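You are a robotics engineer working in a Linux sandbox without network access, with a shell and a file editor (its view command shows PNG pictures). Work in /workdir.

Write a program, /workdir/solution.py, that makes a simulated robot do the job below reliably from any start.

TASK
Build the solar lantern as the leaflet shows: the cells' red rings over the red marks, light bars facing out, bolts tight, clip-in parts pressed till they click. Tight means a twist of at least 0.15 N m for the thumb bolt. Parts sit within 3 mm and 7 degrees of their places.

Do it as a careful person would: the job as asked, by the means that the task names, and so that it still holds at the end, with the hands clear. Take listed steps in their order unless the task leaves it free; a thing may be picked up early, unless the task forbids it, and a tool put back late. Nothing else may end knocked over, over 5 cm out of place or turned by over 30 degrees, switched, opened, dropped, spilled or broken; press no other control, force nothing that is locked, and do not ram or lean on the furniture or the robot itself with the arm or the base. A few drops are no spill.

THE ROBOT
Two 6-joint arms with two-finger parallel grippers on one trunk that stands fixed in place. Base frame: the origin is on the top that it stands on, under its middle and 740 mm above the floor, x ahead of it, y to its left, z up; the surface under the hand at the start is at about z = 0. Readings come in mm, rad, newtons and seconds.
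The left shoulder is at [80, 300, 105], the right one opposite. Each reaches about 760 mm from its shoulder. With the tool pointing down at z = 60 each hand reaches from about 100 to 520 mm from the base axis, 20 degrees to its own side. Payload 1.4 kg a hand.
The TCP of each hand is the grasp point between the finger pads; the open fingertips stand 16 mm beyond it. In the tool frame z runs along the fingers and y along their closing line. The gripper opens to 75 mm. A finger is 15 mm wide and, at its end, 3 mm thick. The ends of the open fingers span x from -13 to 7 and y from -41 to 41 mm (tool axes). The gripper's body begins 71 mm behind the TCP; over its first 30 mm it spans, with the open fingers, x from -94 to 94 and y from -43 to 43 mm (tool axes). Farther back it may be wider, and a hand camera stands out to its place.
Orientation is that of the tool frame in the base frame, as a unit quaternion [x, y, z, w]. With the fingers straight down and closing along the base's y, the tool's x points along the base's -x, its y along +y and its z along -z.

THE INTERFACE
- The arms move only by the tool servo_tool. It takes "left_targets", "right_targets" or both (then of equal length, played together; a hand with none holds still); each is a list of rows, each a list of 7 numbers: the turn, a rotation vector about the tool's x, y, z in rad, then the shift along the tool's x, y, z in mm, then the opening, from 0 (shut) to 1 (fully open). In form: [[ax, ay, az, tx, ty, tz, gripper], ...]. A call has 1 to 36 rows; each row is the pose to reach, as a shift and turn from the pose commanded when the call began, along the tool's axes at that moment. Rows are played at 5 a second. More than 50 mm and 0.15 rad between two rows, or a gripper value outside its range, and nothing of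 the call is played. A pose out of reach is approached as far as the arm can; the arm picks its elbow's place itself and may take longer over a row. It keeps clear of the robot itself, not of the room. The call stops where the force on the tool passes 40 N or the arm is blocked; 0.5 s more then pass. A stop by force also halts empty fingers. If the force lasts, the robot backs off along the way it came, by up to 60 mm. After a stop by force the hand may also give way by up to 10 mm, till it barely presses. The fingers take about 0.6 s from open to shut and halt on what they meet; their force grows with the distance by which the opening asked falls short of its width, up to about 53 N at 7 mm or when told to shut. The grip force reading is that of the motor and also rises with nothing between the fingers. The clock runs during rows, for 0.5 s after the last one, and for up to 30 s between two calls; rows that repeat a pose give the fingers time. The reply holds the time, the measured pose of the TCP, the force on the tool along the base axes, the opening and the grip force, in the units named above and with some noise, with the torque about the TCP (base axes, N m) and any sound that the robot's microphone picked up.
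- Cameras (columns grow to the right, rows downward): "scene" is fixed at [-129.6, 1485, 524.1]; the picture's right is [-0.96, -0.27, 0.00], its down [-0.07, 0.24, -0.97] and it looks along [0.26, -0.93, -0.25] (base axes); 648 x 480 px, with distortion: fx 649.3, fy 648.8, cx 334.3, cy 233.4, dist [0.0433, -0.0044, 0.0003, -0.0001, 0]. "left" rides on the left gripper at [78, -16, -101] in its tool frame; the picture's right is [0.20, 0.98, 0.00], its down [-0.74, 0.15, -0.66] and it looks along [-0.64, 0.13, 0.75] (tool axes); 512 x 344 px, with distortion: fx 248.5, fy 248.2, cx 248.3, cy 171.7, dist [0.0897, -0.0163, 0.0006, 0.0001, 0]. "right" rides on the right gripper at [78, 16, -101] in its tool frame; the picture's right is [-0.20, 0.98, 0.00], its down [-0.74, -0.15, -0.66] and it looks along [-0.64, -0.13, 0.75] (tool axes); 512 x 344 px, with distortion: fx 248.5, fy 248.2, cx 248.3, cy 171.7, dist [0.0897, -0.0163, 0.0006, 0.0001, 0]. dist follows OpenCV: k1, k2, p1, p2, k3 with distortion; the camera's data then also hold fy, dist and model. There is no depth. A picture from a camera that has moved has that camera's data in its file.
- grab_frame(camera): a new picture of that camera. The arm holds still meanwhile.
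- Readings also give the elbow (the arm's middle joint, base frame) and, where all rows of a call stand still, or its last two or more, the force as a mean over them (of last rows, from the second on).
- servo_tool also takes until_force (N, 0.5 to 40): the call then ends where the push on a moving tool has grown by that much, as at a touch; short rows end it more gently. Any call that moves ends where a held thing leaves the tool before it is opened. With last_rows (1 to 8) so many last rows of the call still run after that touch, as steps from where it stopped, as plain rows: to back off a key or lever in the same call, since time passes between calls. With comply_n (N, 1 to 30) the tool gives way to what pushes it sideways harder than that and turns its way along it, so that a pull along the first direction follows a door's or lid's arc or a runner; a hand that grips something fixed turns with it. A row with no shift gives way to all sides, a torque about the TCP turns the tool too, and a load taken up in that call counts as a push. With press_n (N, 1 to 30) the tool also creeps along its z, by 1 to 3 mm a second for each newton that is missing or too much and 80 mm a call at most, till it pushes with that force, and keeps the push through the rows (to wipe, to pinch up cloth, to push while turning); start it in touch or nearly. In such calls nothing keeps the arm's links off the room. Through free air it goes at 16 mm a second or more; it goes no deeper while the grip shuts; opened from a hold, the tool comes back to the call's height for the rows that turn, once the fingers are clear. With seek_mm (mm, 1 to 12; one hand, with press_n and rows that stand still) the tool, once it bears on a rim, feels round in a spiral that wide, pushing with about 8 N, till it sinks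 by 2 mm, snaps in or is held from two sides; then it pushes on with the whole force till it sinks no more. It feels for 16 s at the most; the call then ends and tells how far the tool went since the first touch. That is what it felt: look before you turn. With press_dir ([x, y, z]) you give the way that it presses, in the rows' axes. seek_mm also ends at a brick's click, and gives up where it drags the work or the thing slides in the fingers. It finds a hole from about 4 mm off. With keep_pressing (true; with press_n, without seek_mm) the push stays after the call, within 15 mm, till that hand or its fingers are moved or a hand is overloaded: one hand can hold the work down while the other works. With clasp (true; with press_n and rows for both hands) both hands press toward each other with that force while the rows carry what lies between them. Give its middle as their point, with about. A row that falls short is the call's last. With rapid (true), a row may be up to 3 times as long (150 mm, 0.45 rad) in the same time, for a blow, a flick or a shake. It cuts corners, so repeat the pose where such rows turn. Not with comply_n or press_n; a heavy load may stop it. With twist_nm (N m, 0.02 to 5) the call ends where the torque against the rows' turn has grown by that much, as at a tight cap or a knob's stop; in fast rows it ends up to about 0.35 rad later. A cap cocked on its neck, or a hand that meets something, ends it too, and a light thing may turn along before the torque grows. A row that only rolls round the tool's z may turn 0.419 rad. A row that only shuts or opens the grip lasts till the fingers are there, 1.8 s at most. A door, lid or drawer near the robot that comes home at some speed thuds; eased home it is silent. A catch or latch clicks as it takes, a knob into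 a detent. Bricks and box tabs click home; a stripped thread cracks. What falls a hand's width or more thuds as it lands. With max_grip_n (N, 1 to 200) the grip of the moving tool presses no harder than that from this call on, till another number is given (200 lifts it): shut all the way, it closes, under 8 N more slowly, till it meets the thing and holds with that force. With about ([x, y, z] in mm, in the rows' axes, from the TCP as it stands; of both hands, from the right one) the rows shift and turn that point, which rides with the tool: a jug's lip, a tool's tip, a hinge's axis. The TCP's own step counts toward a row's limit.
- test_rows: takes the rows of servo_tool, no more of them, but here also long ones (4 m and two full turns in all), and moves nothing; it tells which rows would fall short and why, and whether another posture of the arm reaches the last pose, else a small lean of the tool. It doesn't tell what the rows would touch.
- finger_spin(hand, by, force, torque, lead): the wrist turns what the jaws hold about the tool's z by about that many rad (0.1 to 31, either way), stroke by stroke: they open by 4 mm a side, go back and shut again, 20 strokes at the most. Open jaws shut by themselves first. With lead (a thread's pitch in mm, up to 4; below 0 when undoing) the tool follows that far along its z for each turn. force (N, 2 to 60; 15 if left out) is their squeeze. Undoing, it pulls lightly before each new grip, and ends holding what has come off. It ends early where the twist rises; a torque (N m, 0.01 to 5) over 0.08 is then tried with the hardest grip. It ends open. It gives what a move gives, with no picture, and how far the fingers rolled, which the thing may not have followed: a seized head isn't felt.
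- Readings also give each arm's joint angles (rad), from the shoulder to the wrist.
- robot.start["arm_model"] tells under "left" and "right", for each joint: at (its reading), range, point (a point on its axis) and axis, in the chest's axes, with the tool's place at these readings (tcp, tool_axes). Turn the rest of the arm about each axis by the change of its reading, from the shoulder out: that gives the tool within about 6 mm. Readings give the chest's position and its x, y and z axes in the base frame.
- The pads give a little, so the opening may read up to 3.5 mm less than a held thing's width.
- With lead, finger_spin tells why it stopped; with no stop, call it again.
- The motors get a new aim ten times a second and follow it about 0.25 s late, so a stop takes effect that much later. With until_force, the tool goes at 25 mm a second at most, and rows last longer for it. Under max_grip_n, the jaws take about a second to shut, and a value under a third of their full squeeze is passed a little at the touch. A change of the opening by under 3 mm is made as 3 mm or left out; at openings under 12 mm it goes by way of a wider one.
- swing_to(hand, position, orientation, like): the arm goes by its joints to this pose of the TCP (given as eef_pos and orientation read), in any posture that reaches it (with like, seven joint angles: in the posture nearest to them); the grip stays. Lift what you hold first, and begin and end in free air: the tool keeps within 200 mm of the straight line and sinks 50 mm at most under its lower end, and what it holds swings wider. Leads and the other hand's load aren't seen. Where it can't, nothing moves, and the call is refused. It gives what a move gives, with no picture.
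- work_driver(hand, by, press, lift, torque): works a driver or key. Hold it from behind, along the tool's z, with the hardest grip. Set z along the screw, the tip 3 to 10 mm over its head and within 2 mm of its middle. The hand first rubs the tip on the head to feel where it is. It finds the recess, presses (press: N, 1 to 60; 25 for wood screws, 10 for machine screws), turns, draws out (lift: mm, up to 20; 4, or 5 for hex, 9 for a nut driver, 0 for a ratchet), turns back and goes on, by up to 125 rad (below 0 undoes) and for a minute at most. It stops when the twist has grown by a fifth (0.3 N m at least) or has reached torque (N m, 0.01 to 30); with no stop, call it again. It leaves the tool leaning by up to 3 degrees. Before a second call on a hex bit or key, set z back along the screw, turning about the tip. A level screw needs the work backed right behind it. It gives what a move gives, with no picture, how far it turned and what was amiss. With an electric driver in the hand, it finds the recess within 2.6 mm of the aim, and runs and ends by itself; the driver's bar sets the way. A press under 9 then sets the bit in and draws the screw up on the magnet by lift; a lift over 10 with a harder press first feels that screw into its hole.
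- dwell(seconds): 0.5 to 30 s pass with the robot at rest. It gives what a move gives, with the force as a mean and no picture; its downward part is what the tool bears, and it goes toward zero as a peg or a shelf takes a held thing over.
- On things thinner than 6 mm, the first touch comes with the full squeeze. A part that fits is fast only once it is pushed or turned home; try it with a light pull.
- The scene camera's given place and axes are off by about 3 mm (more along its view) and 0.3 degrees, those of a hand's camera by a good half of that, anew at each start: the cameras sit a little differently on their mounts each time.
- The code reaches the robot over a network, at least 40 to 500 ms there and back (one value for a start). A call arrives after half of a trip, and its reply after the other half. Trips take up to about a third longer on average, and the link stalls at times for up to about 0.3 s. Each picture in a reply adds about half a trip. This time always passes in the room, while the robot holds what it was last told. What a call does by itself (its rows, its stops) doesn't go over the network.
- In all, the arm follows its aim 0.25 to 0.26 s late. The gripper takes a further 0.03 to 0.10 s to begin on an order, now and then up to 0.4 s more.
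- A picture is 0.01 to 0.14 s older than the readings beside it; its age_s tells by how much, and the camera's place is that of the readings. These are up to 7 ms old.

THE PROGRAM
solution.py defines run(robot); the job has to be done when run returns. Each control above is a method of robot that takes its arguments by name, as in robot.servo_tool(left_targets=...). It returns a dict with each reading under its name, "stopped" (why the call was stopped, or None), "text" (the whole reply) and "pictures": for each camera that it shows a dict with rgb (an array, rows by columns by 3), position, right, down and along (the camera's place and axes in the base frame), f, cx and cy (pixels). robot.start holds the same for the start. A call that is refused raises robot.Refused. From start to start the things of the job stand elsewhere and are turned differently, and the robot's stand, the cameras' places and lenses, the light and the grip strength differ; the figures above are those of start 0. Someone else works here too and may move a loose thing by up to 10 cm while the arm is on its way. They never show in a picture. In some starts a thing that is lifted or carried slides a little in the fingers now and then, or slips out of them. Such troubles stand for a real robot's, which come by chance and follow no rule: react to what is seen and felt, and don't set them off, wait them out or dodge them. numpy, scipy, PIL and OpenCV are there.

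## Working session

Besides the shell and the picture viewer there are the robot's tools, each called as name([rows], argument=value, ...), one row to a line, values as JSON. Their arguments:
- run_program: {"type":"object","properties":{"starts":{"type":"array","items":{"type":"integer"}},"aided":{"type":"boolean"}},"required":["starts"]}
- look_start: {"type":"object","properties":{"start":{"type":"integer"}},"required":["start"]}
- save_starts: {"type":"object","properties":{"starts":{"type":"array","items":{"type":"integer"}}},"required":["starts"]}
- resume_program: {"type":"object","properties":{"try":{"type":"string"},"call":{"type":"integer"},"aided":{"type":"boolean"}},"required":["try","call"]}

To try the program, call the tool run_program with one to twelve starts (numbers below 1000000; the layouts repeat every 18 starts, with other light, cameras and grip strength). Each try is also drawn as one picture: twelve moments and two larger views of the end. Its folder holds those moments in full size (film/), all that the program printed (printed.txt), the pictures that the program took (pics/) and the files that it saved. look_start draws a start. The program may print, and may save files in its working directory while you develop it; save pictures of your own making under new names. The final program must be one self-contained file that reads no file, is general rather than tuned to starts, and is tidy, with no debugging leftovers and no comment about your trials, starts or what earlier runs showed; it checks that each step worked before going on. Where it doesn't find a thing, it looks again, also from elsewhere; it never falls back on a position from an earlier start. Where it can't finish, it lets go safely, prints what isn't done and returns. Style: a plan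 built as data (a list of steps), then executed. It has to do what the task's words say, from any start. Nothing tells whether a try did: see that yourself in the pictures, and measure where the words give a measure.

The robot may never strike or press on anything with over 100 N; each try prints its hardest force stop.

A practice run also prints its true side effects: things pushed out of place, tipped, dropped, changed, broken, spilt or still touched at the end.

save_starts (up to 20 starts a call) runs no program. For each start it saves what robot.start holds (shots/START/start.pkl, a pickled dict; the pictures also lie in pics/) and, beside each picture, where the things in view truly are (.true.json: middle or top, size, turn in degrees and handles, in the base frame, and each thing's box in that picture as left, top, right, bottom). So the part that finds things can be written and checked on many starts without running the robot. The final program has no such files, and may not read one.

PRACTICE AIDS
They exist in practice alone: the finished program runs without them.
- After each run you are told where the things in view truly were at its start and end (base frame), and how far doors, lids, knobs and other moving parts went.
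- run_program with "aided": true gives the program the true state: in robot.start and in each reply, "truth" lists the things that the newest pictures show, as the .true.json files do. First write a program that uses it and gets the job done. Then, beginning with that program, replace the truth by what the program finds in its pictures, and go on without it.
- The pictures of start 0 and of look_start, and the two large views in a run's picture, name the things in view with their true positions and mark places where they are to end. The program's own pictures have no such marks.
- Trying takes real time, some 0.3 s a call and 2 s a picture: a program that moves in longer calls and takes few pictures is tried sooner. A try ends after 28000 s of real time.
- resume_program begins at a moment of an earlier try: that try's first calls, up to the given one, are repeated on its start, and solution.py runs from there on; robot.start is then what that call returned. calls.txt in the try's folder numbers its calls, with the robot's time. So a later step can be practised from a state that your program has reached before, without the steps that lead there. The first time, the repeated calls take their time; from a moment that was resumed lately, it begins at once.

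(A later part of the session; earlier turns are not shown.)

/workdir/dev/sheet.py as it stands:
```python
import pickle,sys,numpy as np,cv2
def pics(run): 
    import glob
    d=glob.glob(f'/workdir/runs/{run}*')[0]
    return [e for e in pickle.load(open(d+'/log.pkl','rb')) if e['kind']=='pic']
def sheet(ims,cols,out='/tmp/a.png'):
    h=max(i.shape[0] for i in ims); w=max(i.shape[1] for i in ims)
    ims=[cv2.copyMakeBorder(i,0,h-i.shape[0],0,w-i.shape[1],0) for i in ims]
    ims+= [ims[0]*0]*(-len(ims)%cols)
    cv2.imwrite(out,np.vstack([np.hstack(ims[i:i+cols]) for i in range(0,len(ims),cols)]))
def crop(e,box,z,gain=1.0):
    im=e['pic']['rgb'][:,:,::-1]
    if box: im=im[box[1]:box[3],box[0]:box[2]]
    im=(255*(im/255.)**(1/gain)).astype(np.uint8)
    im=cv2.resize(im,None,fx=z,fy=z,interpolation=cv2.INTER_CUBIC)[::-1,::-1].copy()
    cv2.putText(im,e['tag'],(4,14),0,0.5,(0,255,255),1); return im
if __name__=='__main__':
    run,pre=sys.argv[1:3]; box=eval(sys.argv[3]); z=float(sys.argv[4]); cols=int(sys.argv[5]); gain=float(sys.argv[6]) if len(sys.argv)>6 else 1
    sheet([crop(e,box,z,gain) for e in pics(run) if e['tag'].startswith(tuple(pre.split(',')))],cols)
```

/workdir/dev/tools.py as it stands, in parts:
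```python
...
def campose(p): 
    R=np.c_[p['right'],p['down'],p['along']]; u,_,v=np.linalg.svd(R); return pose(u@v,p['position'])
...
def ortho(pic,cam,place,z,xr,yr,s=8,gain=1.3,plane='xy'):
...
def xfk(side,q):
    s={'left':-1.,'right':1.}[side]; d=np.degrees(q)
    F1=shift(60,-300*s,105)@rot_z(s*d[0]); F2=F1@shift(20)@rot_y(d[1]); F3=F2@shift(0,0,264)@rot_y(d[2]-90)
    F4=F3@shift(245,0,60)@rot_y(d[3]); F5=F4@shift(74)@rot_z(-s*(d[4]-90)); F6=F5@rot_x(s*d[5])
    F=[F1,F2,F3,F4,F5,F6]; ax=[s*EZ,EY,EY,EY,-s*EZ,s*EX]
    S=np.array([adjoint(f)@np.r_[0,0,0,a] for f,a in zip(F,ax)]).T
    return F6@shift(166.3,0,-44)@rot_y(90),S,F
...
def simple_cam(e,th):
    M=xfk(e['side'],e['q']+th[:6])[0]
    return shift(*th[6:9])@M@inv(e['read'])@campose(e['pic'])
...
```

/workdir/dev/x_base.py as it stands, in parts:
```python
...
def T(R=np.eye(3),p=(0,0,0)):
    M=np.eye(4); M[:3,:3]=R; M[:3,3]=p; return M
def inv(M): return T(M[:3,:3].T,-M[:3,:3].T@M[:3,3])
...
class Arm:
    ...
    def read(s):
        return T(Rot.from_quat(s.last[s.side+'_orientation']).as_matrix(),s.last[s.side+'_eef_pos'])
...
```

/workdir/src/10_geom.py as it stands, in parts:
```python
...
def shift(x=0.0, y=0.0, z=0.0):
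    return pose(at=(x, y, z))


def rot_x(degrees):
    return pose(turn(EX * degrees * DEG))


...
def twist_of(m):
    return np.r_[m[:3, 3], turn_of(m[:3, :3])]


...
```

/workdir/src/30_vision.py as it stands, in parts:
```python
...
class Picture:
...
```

```bash
cd /workdir; cat > /tmp/t9.py <<'E'
exec(open('/workdir/dev/tools.py').read())
X={}; exec(open('/workdir/dev/x_base.py').read(),X)
log=[e for e in pickle.load(open(glob.glob('/workdir/runs/007*')[0]+'/log.pkl','rb')) if 'raw' in e]
A=[];B=[]; prev=None
for i,e in enumerate(log):
    qc=X['ik']('left',e['cmd']); q=e['q']; M,S,F=xfk('left',q)
    f=np.array(e['raw']['left_contact_force']); t=np.array(e['raw']['left_torque'])*1000
    tau=S.T@np.r_[f,t+np.cross(M[:3,3],f)]/1000
    if e['tag'] in('ramp','rand','press'): A.append(q-qc); B.append(tau)
    if (e['tag']=='ramp' and i%3==0) or e['tag'] in('wait','until','after','pressn','p') or (e['tag'] in('press','rand') and i%2==0):
        print(e['tag'][:5].ljust(5),'lag',(qc-q)/DEG,'moved',(q-prev)/DEG if e['tag'] in('ramp','rand','wait') else e['read'][:3,3],'F',f if e['tag'] not in('ramp','rand','wait') else '')
    prev=q
A,B=np.array(A),np.array(B)
for j in range(6):
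    p=np.polyfit(A[:,j],B[:,j],1); print(j,p,np.std(B[:,j]-np.polyval(p,A[:,j])))
for s in range(0,18,3):
    d=pickle.load(open(f'/workdir/shots/{s}/start.pkl','rb'))
    print([twist_of(inv(xfk(k,np.array(d['arm_model'][k]['at'])[[0,1,3,4,5,6]])[0])@campose(d['pictures'][k]))*[1,1,1,1/DEG,1/DEG,1/DEG] for k in('left','right')])
E
python3 /tmp/t9.py | sed 's/  */ /g;s/array//g'
```

```text
ramp lag [0.34 0.17 0.5 0.3 0.59 0.45] moved [0.11 0. 0.34 0. 0. 0.06] F 
ramp lag [0.25 0.6 0.24 0.5 0.39 0.25] moved [ 0.17 0. 0.4 -0.11 0.29 0.17] F 
ramp lag [0.22 0.51 0.5 0.07 0.41 0.33] moved [0.23 0.29 0.11 0.52 0.17 0.11] F 
ramp lag [ 0.02 0.2 -0.05 -0.01 0.1 -0.1 ] moved [-0.11 0. -0.11 -0.11 0. 0.11] F 
ramp lag [-0.06 -0.4 -0.36 -0.5 -0.21 -0.35] moved [-0.29 0. -0.29 0. -0.17 -0.23] F 
ramp lag [-0.09 -0.6 -0.56 -0.24 -0.3 -0.27] moved [-0.4 -0.23 -0.23 -0.29 -0.23 -0.29] F 
ramp lag [-0.35 -0.63 -0.59 -0.32 -0.61 -0.69] moved [-0.11 -0.06 -0.11 0. 0. -0.06] F 
ramp lag [-0.14 -0.71 -0.5 -0.52 -0.3 -0.26] moved [-0.34 -0.11 -0.29 -0.11 -0.29 -0.23] F 
ramp lag [-0.29 -0.68 -0.3 -0.43 -0.61 -0.35] moved [-0.06 -0.11 -0.4 -0.06 0.11 -0.52] F 
ramp lag [-0.26 -0.6 -0.15 -0.4 -0.41 -0.55] moved [-0.34 -0.29 -0.11 -0.4 -0.4 -0.23] F 
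ramp lag [ 0. 0. 0.45 -0.03 0.08 0.11] moved [0.11 0. 0. 0.23 0. 0. ] F 
ramp lag [0.26 0.49 0.7 0.17 0.51 0.25] moved [0.17 0.11 0.11 0.34 0.11 0.4 ] F 
ramp lag [0.23 0.57 0.44 0.31 0.42 0.22] moved [0.23 0.23 0.06 0.29 0.4 0.4 ] F 
wait lag [0.25 0.6 0.41 0.28 0.5 0.25] moved [0.06 0. 0. 0. 0. 0. ] F 
wait lag [0.25 0.6 0.3 0.28 0.5 0.25] moved [0. 0. 0.11 0. 0. 0. ] F 
wait lag [0.25 0.6 0.3 0.28 0.5 0.14] moved [0. 0. 0. 0. 0. 0.11] F 
wait lag [0.25 0.6 0.3 0.28 0.5 0.14] moved [0. 0. 0. 0. 0. 0.] F 
rand lag [ 0.36 0.52 -0.58 -0.36 0.05 0.06] moved [ 0.97 1.03 -0.29 -0.8 -0.06 0. ] F 
rand lag [ 0.42 0.89 0.56 0.16 -0.48 0.44] moved [10.43 6.3 4.07 9.91 -3.9 4.53] F 
rand lag [-0.3 -0.52 0.37 0.3 0.2 -0.14] moved [-2.01 -0.4 0.92 0.63 0.69 -0.46] F 
rand lag [ 0.31 0.54 -0.44 -0.63 0.56 0.08] moved [ 9.57 6.53 -0.4 -9.05 12.03 0.11] F 
rand lag [-0.17 -0.49 -0.36 0.29 -0.28 -0.24] moved [-3.21 -0.92 -0.11 1.78 -1.32 -1.2 ] F 
rand lag [ 0.2 0.37 -0.24 -0.58 -0.41 0.38] moved [ 8.71 11.69 0.4 -4.18 -0.17 7.68] F 
rand lag [-0.21 1. -0.77 0.45 -0.27 -0.55] moved [-1.09 0.69 -1.03 0.4 0.11 -1.89] F 
rand lag [ 0.25 0.49 -0.42 -0.47 0.42 -0.09] moved [ 3.04 3.78 -6.19 -12.72 5.5 0.57] F 
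p lag [-0.38 0.68 0.32 -0.23 -0.41 -0.18] moved [346.5 253.9 44.4] F [0.4 0.2 0.9]
press lag [-0.33 0.62 0.18 -0.19 -0.41 -0.18] moved [346. 254.4 29.9] F [-0.2 -0.3 0.8]
press lag [-0.21 0.71 0.31 -0.36 -0.41 -0.18] moved [346.1 254.8 24.5] F [-0.3 -0.8 0.8]
press lag [-0.1 0.71 0.18 -0.29 -0.41 -0.12] moved [345.8 255.2 18.3] F [ 0.7 -0.4 1.6]
press lag [-0.1 0.97 0.71 -1.08 -0.41 -0.12] moved [346.6 255.3 15.4] F [ 1.2 -0.6 6.8]
press lag [-0.1 1.55 1.44 -2.38 -0.41 -0.12] moved [346.6 255.3 15.4] F [3.2 0.3 7.9]
press lag [-0.1 2.15 2.15 -3.69 -0.3 -0.12] moved [346.6 255.2 15.3] F [ 2. 0.1 13.2]
press lag [-0.1 2.89 2.64 -4.81 -0.3 -0.12] moved [346.5 255. 15.1] F [ 1.4 0.4 17.6]
press lag [-0.1 3.06 2.36 -4.53 -0.18 -0.01] moved [346.4 254.9 15.1] F [ 0.3 0.9 17.6]
press lag [ 0.02 2.23 1.51 -2.79 -0.13 -0.01] moved [346.5 255.2 15.3] F [-2.1 0.8 12.2]
press lag [ 0.02 1.56 0.5 -1.06 -0.13 -0.01] moved [346.4 255.1 15.4] F [-1.6 -0.3 5.4]
press lag [ 0.02 0.71 -0.45 0.4 -0.13 -0.01] moved [345.6 255.2 15.9] F [-2.2 0.5 0. ]
press lag [ 0.02 0.03 -0.71 0.37 -0.13 -0.01] moved [342.3 255.6 19.8] F [-1.9 0.9 -1.4]
p lag [ 0.02 -0.52 -0.77 0.4 -0.13 -0.01] moved [341.9 255.6 34.8] F [-0.5 0.1 -2.3]
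until lag [ 0.02 1.74 1.8 -3.33 -0.13 -0.01] moved [344.8 255.3 16.1] F [ 0.2 -0.2 -0.2]
after lag [ 0.05 0.01 0.06 -0.07 0.03 0.01] moved [344.7 255. 16. ] F [ 0. -0.7 0.3]
press lag [ 0.05 0.01 -0.11 0.45 0.03 0.01] moved [345.6 255.2 15.5] F [ 2. 0.4 15.3]
after lag [ 0.05 0.01 -0.11 0.45 0.03 0.01] moved [345.6 255.2 15.5] F [ 2.2 0.3 15.2]
p lag [ 0.02 -1.5 -3.75 4.87 -0.13 -0.01] moved [341.9 255.5 16.8] F [-1.7 -0.7 0.1]
0 [20.05 -0.03] 0.16281959484326397
1 [70.83 -0.02] 0.637254843719974
2 [74.64 0.09] 0.5722344649314466
3 [5.04 0.09] 0.4035526646673528
4 [-3.36 -0. ] 0.09308892439181993
5 [ 4.44 -0.01] 0.04316713172629163
[([ 78.02, -15.59, -101.05, -34.38, -27.91, 74.7 ]), ([ 77.11, 16.47, -100.65, -29.51, -36.2 , 96.8 ])]
[([ 78.09, -15.08, -101. , -34.38, -28.09, 74.71]), ([ 76.95, 16.95, -100.42, -29.56, -36.36, 96.84])]
[([ 76.9 , -15.61, -101.1 , -34.44, -27.97, 74.68]), ([ 76.84, 15.54, -100.5 , -29.59, -36.23, 96.82])]
[([ 78.66, -15.47, -101.1 , -34.39, -28. , 74.73]), ([ 77.67, 17.07, -100.61, -29.56, -36.28, 96.86])]
[([ 77.13, -17.03, -101.04, -34.33, -27.93, 74.64]), ([ 78.21, 15.38, -100.54, -29.51, -36.21, 96.77])]
[([ 78.31, -15.89, -101.07, -34.37, -28.06, 74.65]), ([ 77.79, 16.76, -100.65, -29.57, -36.35, 96.77])]
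```

```bash
cd /workdir
cat > /tmp/t10.py <<'E'
exec(open('/workdir/dev/tools.py').read())
par,th,thr,objs,osig,L,R=pickle.load(open('/tmp/b5.pkl','rb'))
E={e['tag']:e for e in pics('006')}; ims=[]
for t,pl,z in(('hand_100_-60','xz',None),('hand_100_60','xz',None),('hand_100_0','yz',-3)):
    e=E[t]; c=simple_cam(e,thr); Tl=shift(*th[6:])@xfk('left',e['otherq']+th[:6])[0]; eye=(inv(Tl)@c)[:3,3]; print(eye)
    if z is None: z=np.sign(eye[1])*11.3
    ims.append(ortho(Picture(e['pic']),c,Tl@rot_x(180),-z if pl=='xz' else z,(-115,45) if pl=='xz' else(-60,60),(-25,115),4,1.7,pl))
a=np.hstack(ims)
st=[pickle.load(open(f'/workdir/shots/{s}/start.pkl','rb')) for s in (0,6,9,12)]
ims=[cv2.resize(E[t]['pic']['rgb'][100:,:,::-1],None,fx=1.14,fy=1.14) for t in('grip_0.5','grip_0.1','grip_0')]
b=np.hstack(ims); b=cv2.copyMakeBorder(b,0,0,0,a.shape[1]-b.shape[1],0)
c=np.hstack([cv2.resize(d['pictures']['left']['rgb'][135:175,295:339,::-1],None,fx=5,fy=5,interpolation=cv2.INTER_CUBIC) for d in st]+[cv2.resize(d['pictures']['right']['rgb'][135:175,160:204,::-1],None,fx=5,fy=5,interpolation=cv2.INTER_CUBIC) for d in st])
c[::50,:]=255; c[:,::55]=255
cv2.imwrite('/tmp/a.png',np.vstack([a,b,c]))
E
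python3 /tmp/t10.py
```

```text
[ -63.39 -225.99   25.61]
[-162.59  162.04   25.98]
[-222.89  -61.85   24.47]
```

View /tmp/a.png

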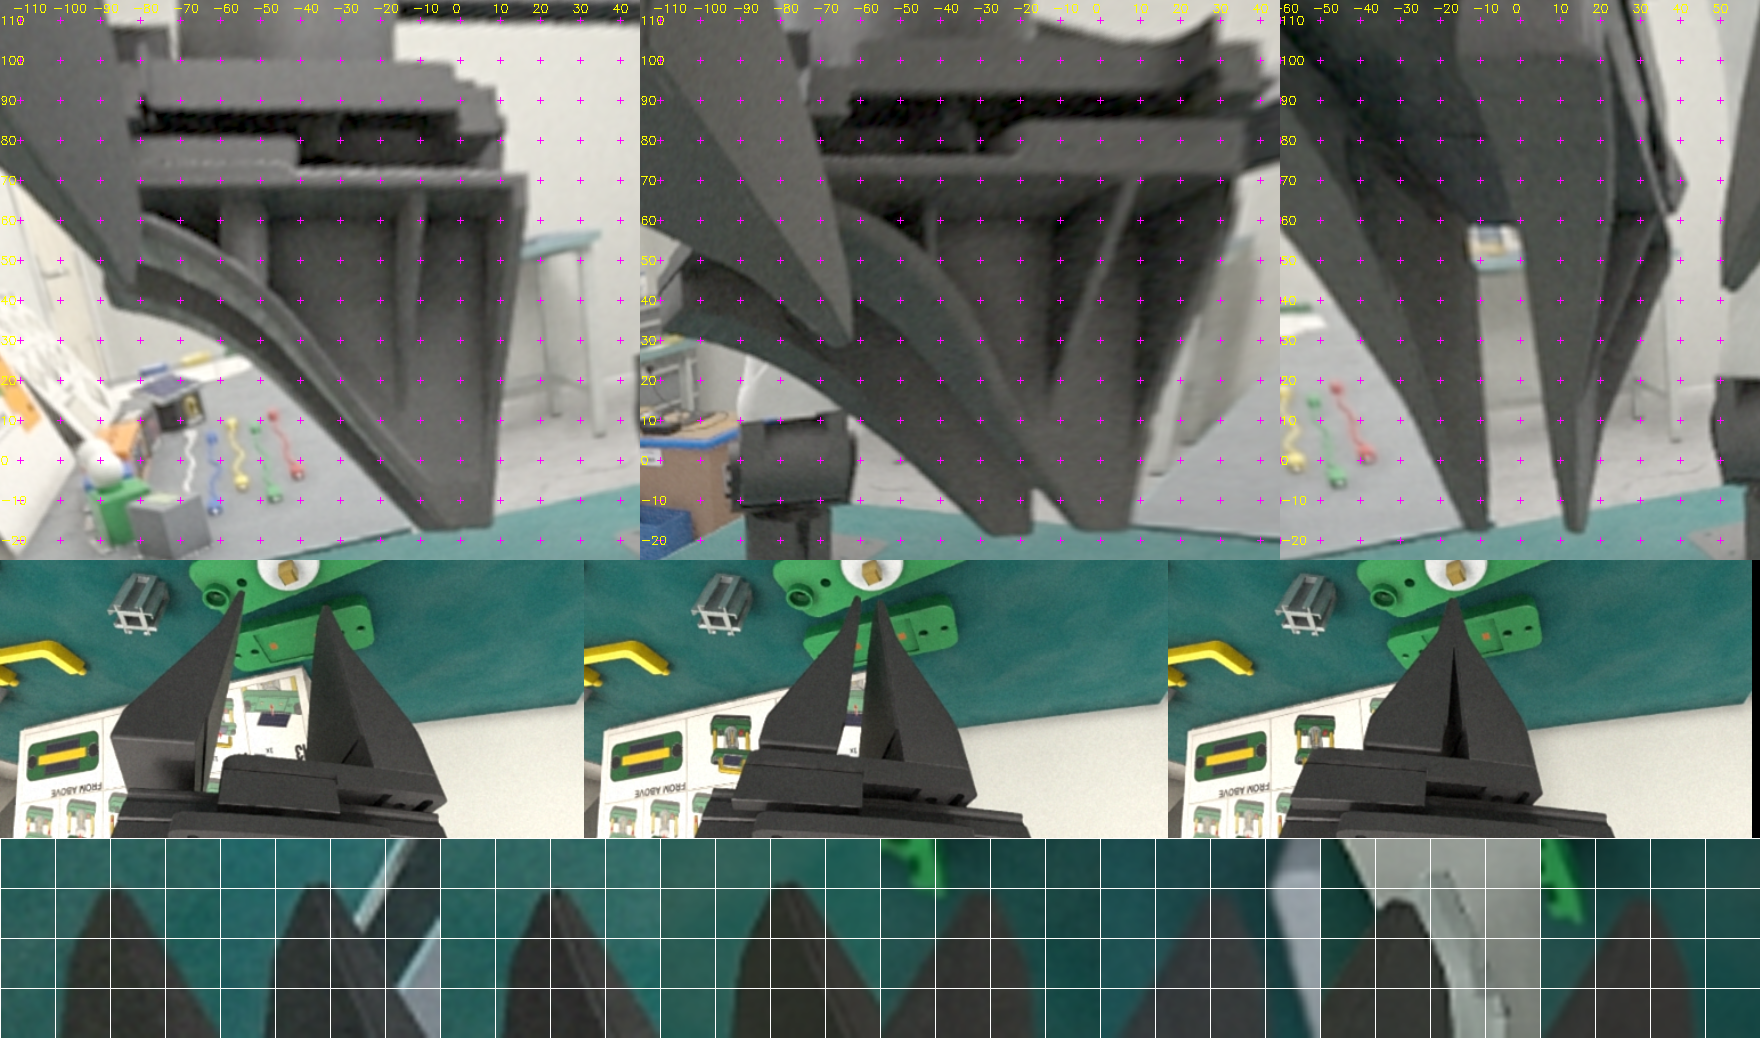

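```bash
cd /workdir; ls; ls src dev runs; wc -l src/* dev/*
```

```text
dev
pics
runs
shots
solution.py
src
start0
dev:
base0.py
m1.py
sheet.py
tools.py
x_base.py

runs:
002_start1
003_start0
004_start0
005_start0
006_start0
007_start0

src:
10_geom.py
20_solids.py
30_vision.py
   92 src/10_geom.py
  207 src/20_solids.py
  151 src/30_vision.py
   25 dev/base0.py
   41 dev/m1.py
   19 dev/sheet.py
  132 dev/tools.py
  100 dev/x_base.py
  767 total
```

```bash
cd /workdir; cat src/10_geom.py src/20_solids.py src/30_vision.py
```

```text
import itertools

import cv2
import numpy as np
from scipy.ndimage import gaussian_filter1d
from scipy.spatial import ConvexHull
from scipy.spatial.transform import Rotation

# ---------------------------------------------------------------- geometry
# Lengths are in mm. Poses are 4 x 4 matrices. Twists are (shift, turn in rad).

DEG = np.pi / 180
EX, EY, EZ = np.eye(3)


def turn(vector):
    return cv2.Rodrigues(np.asarray(vector, float))[0]


def turn_of(rotation):
    return Rotation.from_matrix(rotation).as_rotvec()


def pose(rotation=None, at=(0, 0, 0)):
    out = np.eye(4)
    if rotation is not None:
        out[:3, :3] = rotation
    out[:3, 3] = at
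    return out


def shift(x=0.0, y=0.0, z=0.0):
    return pose(at=(x, y, z))


def rot_x(degrees):
    return pose(turn(EX * degrees * DEG))


def rot_y(degrees):
    return pose(turn(EY * degrees * DEG))


def rot_z(degrees):
    return pose(turn(EZ * degrees * DEG))


def inv(m):
    return pose(m[:3, :3].T, -m[:3, :3].T @ m[:3, 3])


def apply(m, points):
    return np.asarray(points, float) @ m[:3, :3].T + m[:3, 3]


def step_of(twist):
    return pose(turn(twist[3:]), twist[:3])


def twist_of(m):
    return np.r_[m[:3, 3], turn_of(m[:3, :3])]


def adjoint(m):
    """Maps a twist in the frame m to the frame that m is given in."""
    out = np.zeros((6, 6))
    out[:3, :3] = out[3:, 3:] = m[:3, :3]
    out[:3, 3:] = np.cross(m[:3, 3], m[:3, :3].T).T
    return out


def blend(a, b, share):
    step = turn_of(a[:3, :3].T @ b[:3, :3]) * share
    return pose(a[:3, :3] @ turn(step), a[:3, 3] + share * (b[:3, 3] - a[:3, 3]))


def norm(vectors):
    return np.linalg.norm(vectors, axis=-1)


def unit(vectors):
    return vectors / np.maximum(norm(vectors), 1e-9)[..., None]


def yaw_of(m):
    return np.arctan2(m[1, 0], m[0, 0]) / DEG


def wrap(degrees):
    return (degrees + 180) % 360 - 180


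# ---------------------------------------------------------------- solids

COLOURS = {
    'table': (40, 105, 100), 'finger': (58, 58, 58), 'black': (62, 58, 58), 'dark': (18, 18, 18),
    'green': (65, 165, 85), 'white': (225, 225, 225), 'brass': (190, 160, 85), 'red': (205, 55, 55),
    'purple': (165, 105, 210), 'blue': (45, 105, 200), 'steel': (185, 187, 182), 'yellow': (215, 190, 35),
    'grey': (170, 170, 170), 'tray': (215, 215, 215), 'navy': (62, 58, 92), 'copper': (215, 120, 60),
    'amber': (215, 165, 50), 'glass': (140, 170, 168),
}
SHINY = {'steel': (0.3, 0.6, 0.58), 'glass': (0.55, 0.8, 0.78)}


class Prism:
    """A box with rounded upright edges; with the full radius it is a cylinder. Holes are prisms too."""

    def __init__(self, paint, length, width, z0, z1, radius=0.0, x=0.0, y=0.0, frame=None, holes=(), light=1.0):
        self.half = np.array([length / 2, width / 2, (z1 - z0) / 2])
        self.radius = radius
        self.frame = (np.eye(4) if frame is None else frame) @ shift(x, y, (z0 + z1) / 2)
        self.back = inv(self.frame)
        self.holes = list(holes)
        self.colour = np.array(COLOURS[paint]) * light
        self.side_light = np.array(SHINY.get(paint, (0.56, 0.58, 0.58)))

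    def span(self, origin, rays):
        """Where each ray enters and leaves."""
        o, d = apply(self.back, origin), rays @ self.back[:3, :3].T
        d = np.where(np.abs(d) < 1e-9, 1e-9, d)

        def slab(axis, half):
            middle, reach = -o[axis] / d[:, axis], half / np.abs(d[:, axis])
            return middle - reach, middle + reach

        def box(hx, hy):
            (a, b), (c, e) = slab(0, hx), slab(1, hy)
            near, far = np.maximum(a, c), np.minimum(b, e)
            return np.where(near < far, near, np.inf), np.where(near < far, far, -np.inf)

        def disc(cx, cy):
            a = d[:, 0] ** 2 + d[:, 1] ** 2
            middle = -((o[0] - cx) * d[:, 0] + (o[1] - cy) * d[:, 1]) / a
            square = middle ** 2 - ((o[0] - cx) ** 2 + (o[1] - cy) ** 2 - self.radius ** 2) / a
            reach = np.where(square > 0, np.sqrt(np.abs(square)), -np.inf)
            return middle - reach, middle + reach

        (hx, hy, hz), r = self.half, self.radius
        if r == 0:
            pieces = [box(hx, hy)]
        elif max(hx, hy) - r < 1e-6:
            pieces = [disc(0, 0)]
        else:
            pieces = [box(hx, hy - r), box(hx - r, hy)]
            pieces += [disc(a * (hx - r), b * (hy - r)) for a in (-1, 1) for b in (-1, 1)]
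        near, far = slab(2, hz)
        return (np.maximum(near, np.min([p[0] for p in pieces], 0)),
                np.minimum(far, np.max([p[1] for p in pieces], 0)))

    def distance(self, points):
        over = np.abs(apply(self.back, points)) - self.half + (self.radius, self.radius, 0)
        flat = norm(np.maximum(over[:, :2], 0)) + np.minimum(over[:, :2].max(1), 0) - self.radius
        both = np.c_[flat, over[:, 2]]
        return norm(np.maximum(both, 0)) + np.minimum(both.max(1), 0)

    def normal(self, points):
        local = apply(self.back, points)
        over = np.abs(local) - self.half + (self.radius, self.radius, 0)
        side = np.maximum(over[:, :2], 0) if self.radius else over[:, :2] >= over[:, 1::-1]
        out = np.c_[unit(side * 1.0), np.zeros(len(local))]
        out[over[:, 2] > -1e-4] = EZ
        return (out * np.sign(local)) @ self.frame[:3, :3].T

    def edge_marks(self, eye, pitch):
        """Points on the rims and upright outlines: corner shares (3), rounding normal (2), tangent (3), edge."""
        (hx, hy, hz), r = self.half, self.radius
        eye = apply(self.back, eye)
        lines = []

        def spread(length):
            count = max(1, int(length / pitch))
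            return (np.arange(count) + 0.5) / count * 2 - 1

        def add(*columns):
            lines.append(np.column_stack(np.broadcast_arrays(*columns, len(lines))))

        for end in (-1, 1):
            for side in (-1, 1):
                if hx - r > 0.5:
                    add(spread(2 * (hx - r)) * (1 - 0.5 / hx), side, end, 0, side, 1, 0, 0)
                if hy - r > 0.5:
                    add(side, spread(2 * (hy - r)) * (1 - 0.5 / hy), end, side, 0, 0, 1, 0)
        for a, b in itertools.product((-1, 1), repeat=2):
            if r == 0:
                add(a, b, spread(2 * hz), 0, 0, 0, 0, 1)
                continue
            angle = (spread(r * np.pi / 2) + 1) * np.pi / 4
            nx, ny = a * np.cos(angle), b * np.sin(angle)
            for end in (-1, 1):
                add(a, b, end, nx, ny, -ny, nx, 0)
            toward = eye[:2] - (a * (hx - r), b * (hy - r))
            for way in (-1, 1):
                angle = np.arctan2(toward[1], toward[0]) + way * np.arccos(min(1.0, r / max(norm(toward), 1e-6)))
                if np.cos(angle) * a >= 0 and np.sin(angle) * b >= 0:
                    add(a, b, spread(2 * hz), np.cos(angle), np.sin(angle), 0, 0, 1)
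        return np.vstack(lines)

    def points_at(self, marks):
        local = marks[:, :3] * (self.half - (self.radius, self.radius, 0))
        local[:, :2] += marks[:, 3:5] * self.radius
        return apply(self.frame, local)

    def corners(self):
        signs = np.array(list(itertools.product((-1, 1), repeat=3)))
        return apply(self.frame, signs * self.half)


def rod(paint, diameter, z0, z1, **more):
    return Prism(paint, diameter, diameter, z0, z1, diameter / 2, **more)


class Hull:
    """A convex solid through given points; it only hides what lies behind it."""

    holes = ()

    def __init__(self, paint, points):
        self.points = np.array(points, float)
        self.planes = np.unique(np.round(ConvexHull(self.points).equations, 6), axis=0)
        self.colour = np.array(COLOURS[paint], float)
        self.side_light = np.full(3, 0.8)

    def span(self, origin, rays):
        slope = rays @ self.planes[:, :3].T
        cross = -(self.planes[:, :3] @ origin + self.planes[:, 3]) / np.where(np.abs(slope) < 1e-9, 1e-9, slope)
        return np.where(slope < 0, cross, -np.inf).max(1), np.where(slope >= 0, cross, np.inf).min(1)

    def distance(self, points):
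        return (points @ self.planes[:, :3].T + self.planes[:, 3]).max(1)

    def normal(self, points):
        return self.planes[(points @ self.planes[:, :3].T + self.planes[:, 3]).argmax(1), :3]

    def corners(self):
        return self.points


class Shape:
    """A rigid union of solids."""

    def __init__(self, *solids):
        self.solids = solids
        self.pieces = [piece for solid in solids for piece in (solid, *solid.holes)]
        corners = np.vstack([solid.corners() for solid in solids])
        self.low, self.high = corners.min(0), corners.max(0)
        self.middle = (self.low + self.high) / 2
        self.box = Prism('dark', *(self.high - self.low)[:2], self.low[2], self.high[2], 0, *self.middle[:2])
        self.reach = norm(self.high - self.middle)

    def cast(self, origin, rays):
        """Depth, piece and normal of the first hit of each ray."""
        depth, piece = np.full(len(rays), np.inf), np.full(len(rays), -1)
        near, far = self.box.span(origin, rays)
        inside = np.flatnonzero((near < far) & (far > 0))
        for solid in self.solids if len(inside) else ():
            near, far = solid.span(origin, rays[inside])
            met = (near < far) & (near > 0) & (near < depth[inside])
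            if not met.any():
                continue
            rows, near, far = inside[met], near[met], far[met]
            first = self.pieces.index(solid)
            which = np.full(len(rows), first)
            gaps = [hole.span(origin, rays[rows]) for hole in solid.holes]
            for number, (start, end) in 2 * list(enumerate(gaps)):
                through = (start <= near + 1e-3) & (end > near)
                near, which = np.where(through, end, near), np.where(through, first + 1 + number, which)
            hit = (near < far - 1e-3) & (near < depth[rows])
            depth[rows[hit]], piece[rows[hit]] = near[hit], which[hit]
        normal = np.zeros((len(rays), 3))
        for number in np.unique(piece[piece >= 0]):
            rows = piece == number
            face = self.pieces[number].normal(origin + rays[rows] * depth[rows, None])
            normal[rows] = -face * np.sign((face * rays[rows]).sum(1))[:, None]
        return depth, piece, normal

    def distance(self, points):
        return np.min([solid.distance(points) for solid in self.solids], 0)


def trace(scene, origin, rays):
    """Depth, colour and owner (-1: the bench) that rays meet in a list of (shape, pose)."""
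    depth = np.where(rays[:, 2] < -1e-3, -origin[2] / np.minimum(rays[:, 2], -1e-3), 3000.0)
    colour = np.tile(np.array(COLOURS['table'], float), (len(rays), 1))
    owner = np.full(len(rays), -1)
    for number, (shape, place) in enumerate(scene):
        toward = apply(place, shape.middle) - origin
        rows = np.flatnonzero(toward @ toward - np.maximum(rays @ toward, 0) ** 2 < shape.reach ** 2)
        if not len(rows):
            continue
        found, piece, normal = shape.cast(apply(inv(place), origin), rays[rows] @ place[:3, :3])
        hit = np.isfinite(found) & ((found < depth[rows]) | (owner[rows] < 0))
        rows, piece = rows[hit], piece[hit]
        up = np.clip(normal[hit] @ place[2, :3], -0.4, 1)[:, None]
        base = np.array([p.colour for p in shape.pieces])[piece]
        side = np.array([p.side_light for p in shape.pieces])[piece]
        depth[rows], colour[rows], owner[rows] = found[hit], base * (side + (1 - side) * up), number
    return depth, colour, owner


# ---------------------------------------------------------------- pictures and edges

TAP = 0.5
TAPS = np.arange(-4, 4.01, TAP)
BLUR = 0.8


class Picture:
    def __init__(self, data):
        self.rgb = np.asarray(data['rgb'], np.float32)
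        self.size = np.array(self.rgb.shape[1::-1])
        self.focal = np.array([data['f'], data.get('fy', data['f'])])
        self.centre = np.array([data['cx'], data['cy']])
        self.dist = np.array(data.get('dist', np.zeros(5)), float)
        self.slopes = {}

    def project(self, points):
        """Pixels of points that are given in the camera's frame."""
        x, y = np.moveaxis(points[..., :2] / np.maximum(points[..., 2:], 1.0), -1, 0)
        k1, k2, p1, p2, _ = self.dist
        square = np.minimum(x * x + y * y, 2.5)
        gain = 1 + square * (k1 + k2 * square)
        bent = (x * gain + 2 * p1 * x * y + p2 * (square + 2 * x * x),
                y * gain + 2 * p2 * x * y + p1 * (square + 2 * y * y))
        return np.stack(bent, -1) * self.focal + self.centre

    def rays(self, pixels):
        matrix = np.diag(np.r_[self.focal, 1.0])
        matrix[:2, 2] = self.centre
        flat = cv2.undistortPoints(np.asarray(pixels, float).reshape(-1, 1, 2), matrix, self.dist)[:, 0]
        return unit(np.c_[flat, np.ones(len(flat))])

    def shows(self, pixels, margin=0):
        return ((pixels > margin) & (pixels < self.size - 1 - margin)).all(-1)

    def slope(self, blur):
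        """Colour gradients along x and y, scaled so that any clear edge has a length near 1."""
        if blur not in self.slopes:
            soft = cv2.GaussianBlur(self.rgb, (0, 0), blur)
            both = np.dstack([cv2.Sobel(soft, -1, 1, 0, scale=1 / 8), cv2.Sobel(soft, -1, 0, 1, scale=1 / 8)])
            power = (both ** 2).sum(2)
            level = np.sqrt(cv2.GaussianBlur(power, (0, 0), 1.5 * blur) + power)
            self.slopes[blur] = both / (0.7 * level + 6.0 / blur)[..., None]
        return self.slopes[blur]


def lookup(image, pixels, way=cv2.INTER_LINEAR):
    return cv2.remap(image, pixels.astype(np.float32), None, way, borderMode=cv2.BORDER_REPLICATE)


class Outline:
    """The edges of one thing of a scene as a camera should see them, with the colours on their two sides."""

    def __init__(self, picture, camera, scene, number, spacing=2.5):
        shape, place = scene[number]
        self.picture, self.camera, self.scene = picture, camera, scene
        seen = inv(camera) @ place
        eye = inv(seen)[:3, 3]
        pitch = spacing * norm(eye - shape.middle) / picture.focal[0]
        marks = [piece.edge_marks(eye, pitch) for piece in shape.pieces]
        self.points = np.vstack([piece.points_at(m) for piece, m in zip(shape.pieces, marks)])
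        tangents = np.vstack([m[:, 5:8] @ piece.frame[:3, :3].T for piece, m in zip(shape.pieces, marks)])
        self.edge = np.concatenate([100 * k + m[:, 8] for k, m in enumerate(marks)]).astype(int)
        self.marks = np.vstack(marks)
        ahead = apply(seen, self.points)
        self.range = norm(ahead)
        self.pixels = picture.project(ahead)
        along = picture.project(ahead + 0.1 * tangents @ seen[:3, :3].T) - self.pixels
        self.normals = unit(along)[:, ::-1] * (1, -1)
        stretch = norm(along) * 10 * self.range / picture.focal[0]
        self.keep(picture.shows(self.pixels, 4) & (ahead[:, 2] > 20) & (stretch > 0.25))
        depth, colour, owner = self.across(np.array([-0.2, 0.2]))
        self.contrast = colour[:, 1] - colour[:, 0]
        gap = np.where(owner == number, np.abs(depth - self.range[:, None]), np.inf).min(1)
        self.keep((gap < self.range / 110) & (depth.min(1) > self.range - self.range / 110)
                  & (norm(self.contrast) > 14))

    def keep(self, rows):
        for name in ('points', 'edge', 'marks', 'range', 'pixels', 'normals', 'contrast', 'kernel', 'zero'):
            if hasattr(self, name):
                setattr(self, name, getattr(self, name)[rows])

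    def __len__(self):
        return len(self.points)

    def across(self, offsets):
        pixels = self.pixels[:, None] + offsets[:, None] * self.normals[:, None]
        rays = self.picture.rays(pixels) @ self.camera[:3, :3].T if len(self) else np.zeros((0, 3))
        depth, colour, owner = trace(self.scene, self.camera[:3, 3], rays)
        size = pixels.shape[:2]
        return depth.reshape(size), colour.reshape(*size, 3), owner.reshape(size)

    def agreement(self, pixels, blur):
        """How well each edge point fits the picture if it lies at pixels (trials x points x 2)."""
        wanted = (self.normals[:, :, None] * unit(self.contrast)[:, None]).reshape(-1, 6).astype(np.float32)
        spots = np.clip(np.rint(pixels).astype(int), 0, self.picture.size - 1)
        return np.einsum('tpk,pk->tp', self.picture.slope(blur)[spots[..., 1], spots[..., 0]], wanted)

    def prepare(self):
        """Draws the expected colour profile across each edge point; its slope is the filter that finds it."""
        colour = self.across(np.arange(-4.125, 4.2, TAP / 2))[1]
        colour = (colour[:, ::2] + colour[:, 1::2]) / 2
        slope = gaussian_filter1d(colour, BLUR / TAP, axis=1, order=1, mode='nearest')
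        self.kernel = (slope * np.exp(-0.5 * (TAPS / 1.2) ** 2)[:, None])[:, 4:-4]
        own = self.respond(slope)
        best = own[:, 1:-1].argmax(1) + 1
        self.zero = peak_at(own, best) * TAP - 2
        self.kernel = self.kernel / np.maximum(own.max(1), 1e-6)[:, None, None]
        self.keep((np.abs(self.zero) < 0.7) & (np.sqrt(np.maximum(own.max(1), 0)) > 4))
        return self

    def respond(self, slope):
        windows = np.lib.stride_tricks.sliding_window_view(slope, self.kernel.shape[1], axis=1)
        return np.einsum('psck,pkc->ps', windows, self.kernel)

    def measure(self, pixels, reach):
        """Offset along the normal of the edge nearest to each pixel, and its strength (1: as expected)."""
        offsets = np.arange(-reach - 3, reach + 3.01, TAP)
        line = pixels[:, None] + offsets[:, None] * self.normals[:, None]
        along = (self.normals[:, ::-1] * (1, -1))[:, None]
        profile = sum(lookup(self.picture.rgb, line + k * along, cv2.INTER_CUBIC) for k in (-0.9, 0, 0.9)) / 3
        response = self.respond(np.gradient(profile, axis=1))
        places = offsets[4:-4]
        inner = response[:, 1:-1]
        crest = (inner >= response[:, :-2]) & (inner >= response[:, 2:]) & (inner > 0)
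        merit = crest * np.minimum(inner, 1.0) * np.exp(-0.5 * (places[1:-1] / (0.7 * reach)) ** 2)
        best = merit.argmax(1) + 1
        strength = response[np.arange(len(best)), best] * (merit.max(1) > 0)
        return places[0] + peak_at(response, best) * TAP - self.zero, strength

    def jacobian(self, seen):
        """Pixels of the points, and their motion along the normals for a twist of the thing in its own frame."""
        ahead = apply(seen, self.points)
        pixels = self.picture.project(ahead)
        moved = self.picture.project(ahead[:, None] + 0.01 * seen[:3, :3].T) - pixels[:, None]
        pull = np.einsum('pak,pk->pa', moved, self.normals) * 100
        return pixels, np.c_[pull, np.cross(self.points, pull)]

    def weights(self, strength):
        """Points of one edge share their bias, so a long edge counts for less than its number of points."""
        _, group, count = np.unique(self.edge, return_inverse=True, return_counts=True)
        noise = 0.12 + 9.0 / np.maximum(norm(self.contrast) * np.minimum(strength, 1.5), 1.0)
        return (strength > 0.2) / (noise ** 2 + 0.02 * count[group])


def peak_at(curves, index):
    rows = np.arange(len(curves))
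    before, at, after = (curves[rows, index + k] for k in (-1, 0, 1))
    return index + np.clip(0.5 * (before - after) / np.minimum(before - 2 * at + after, -1e-9), -1, 1)
```

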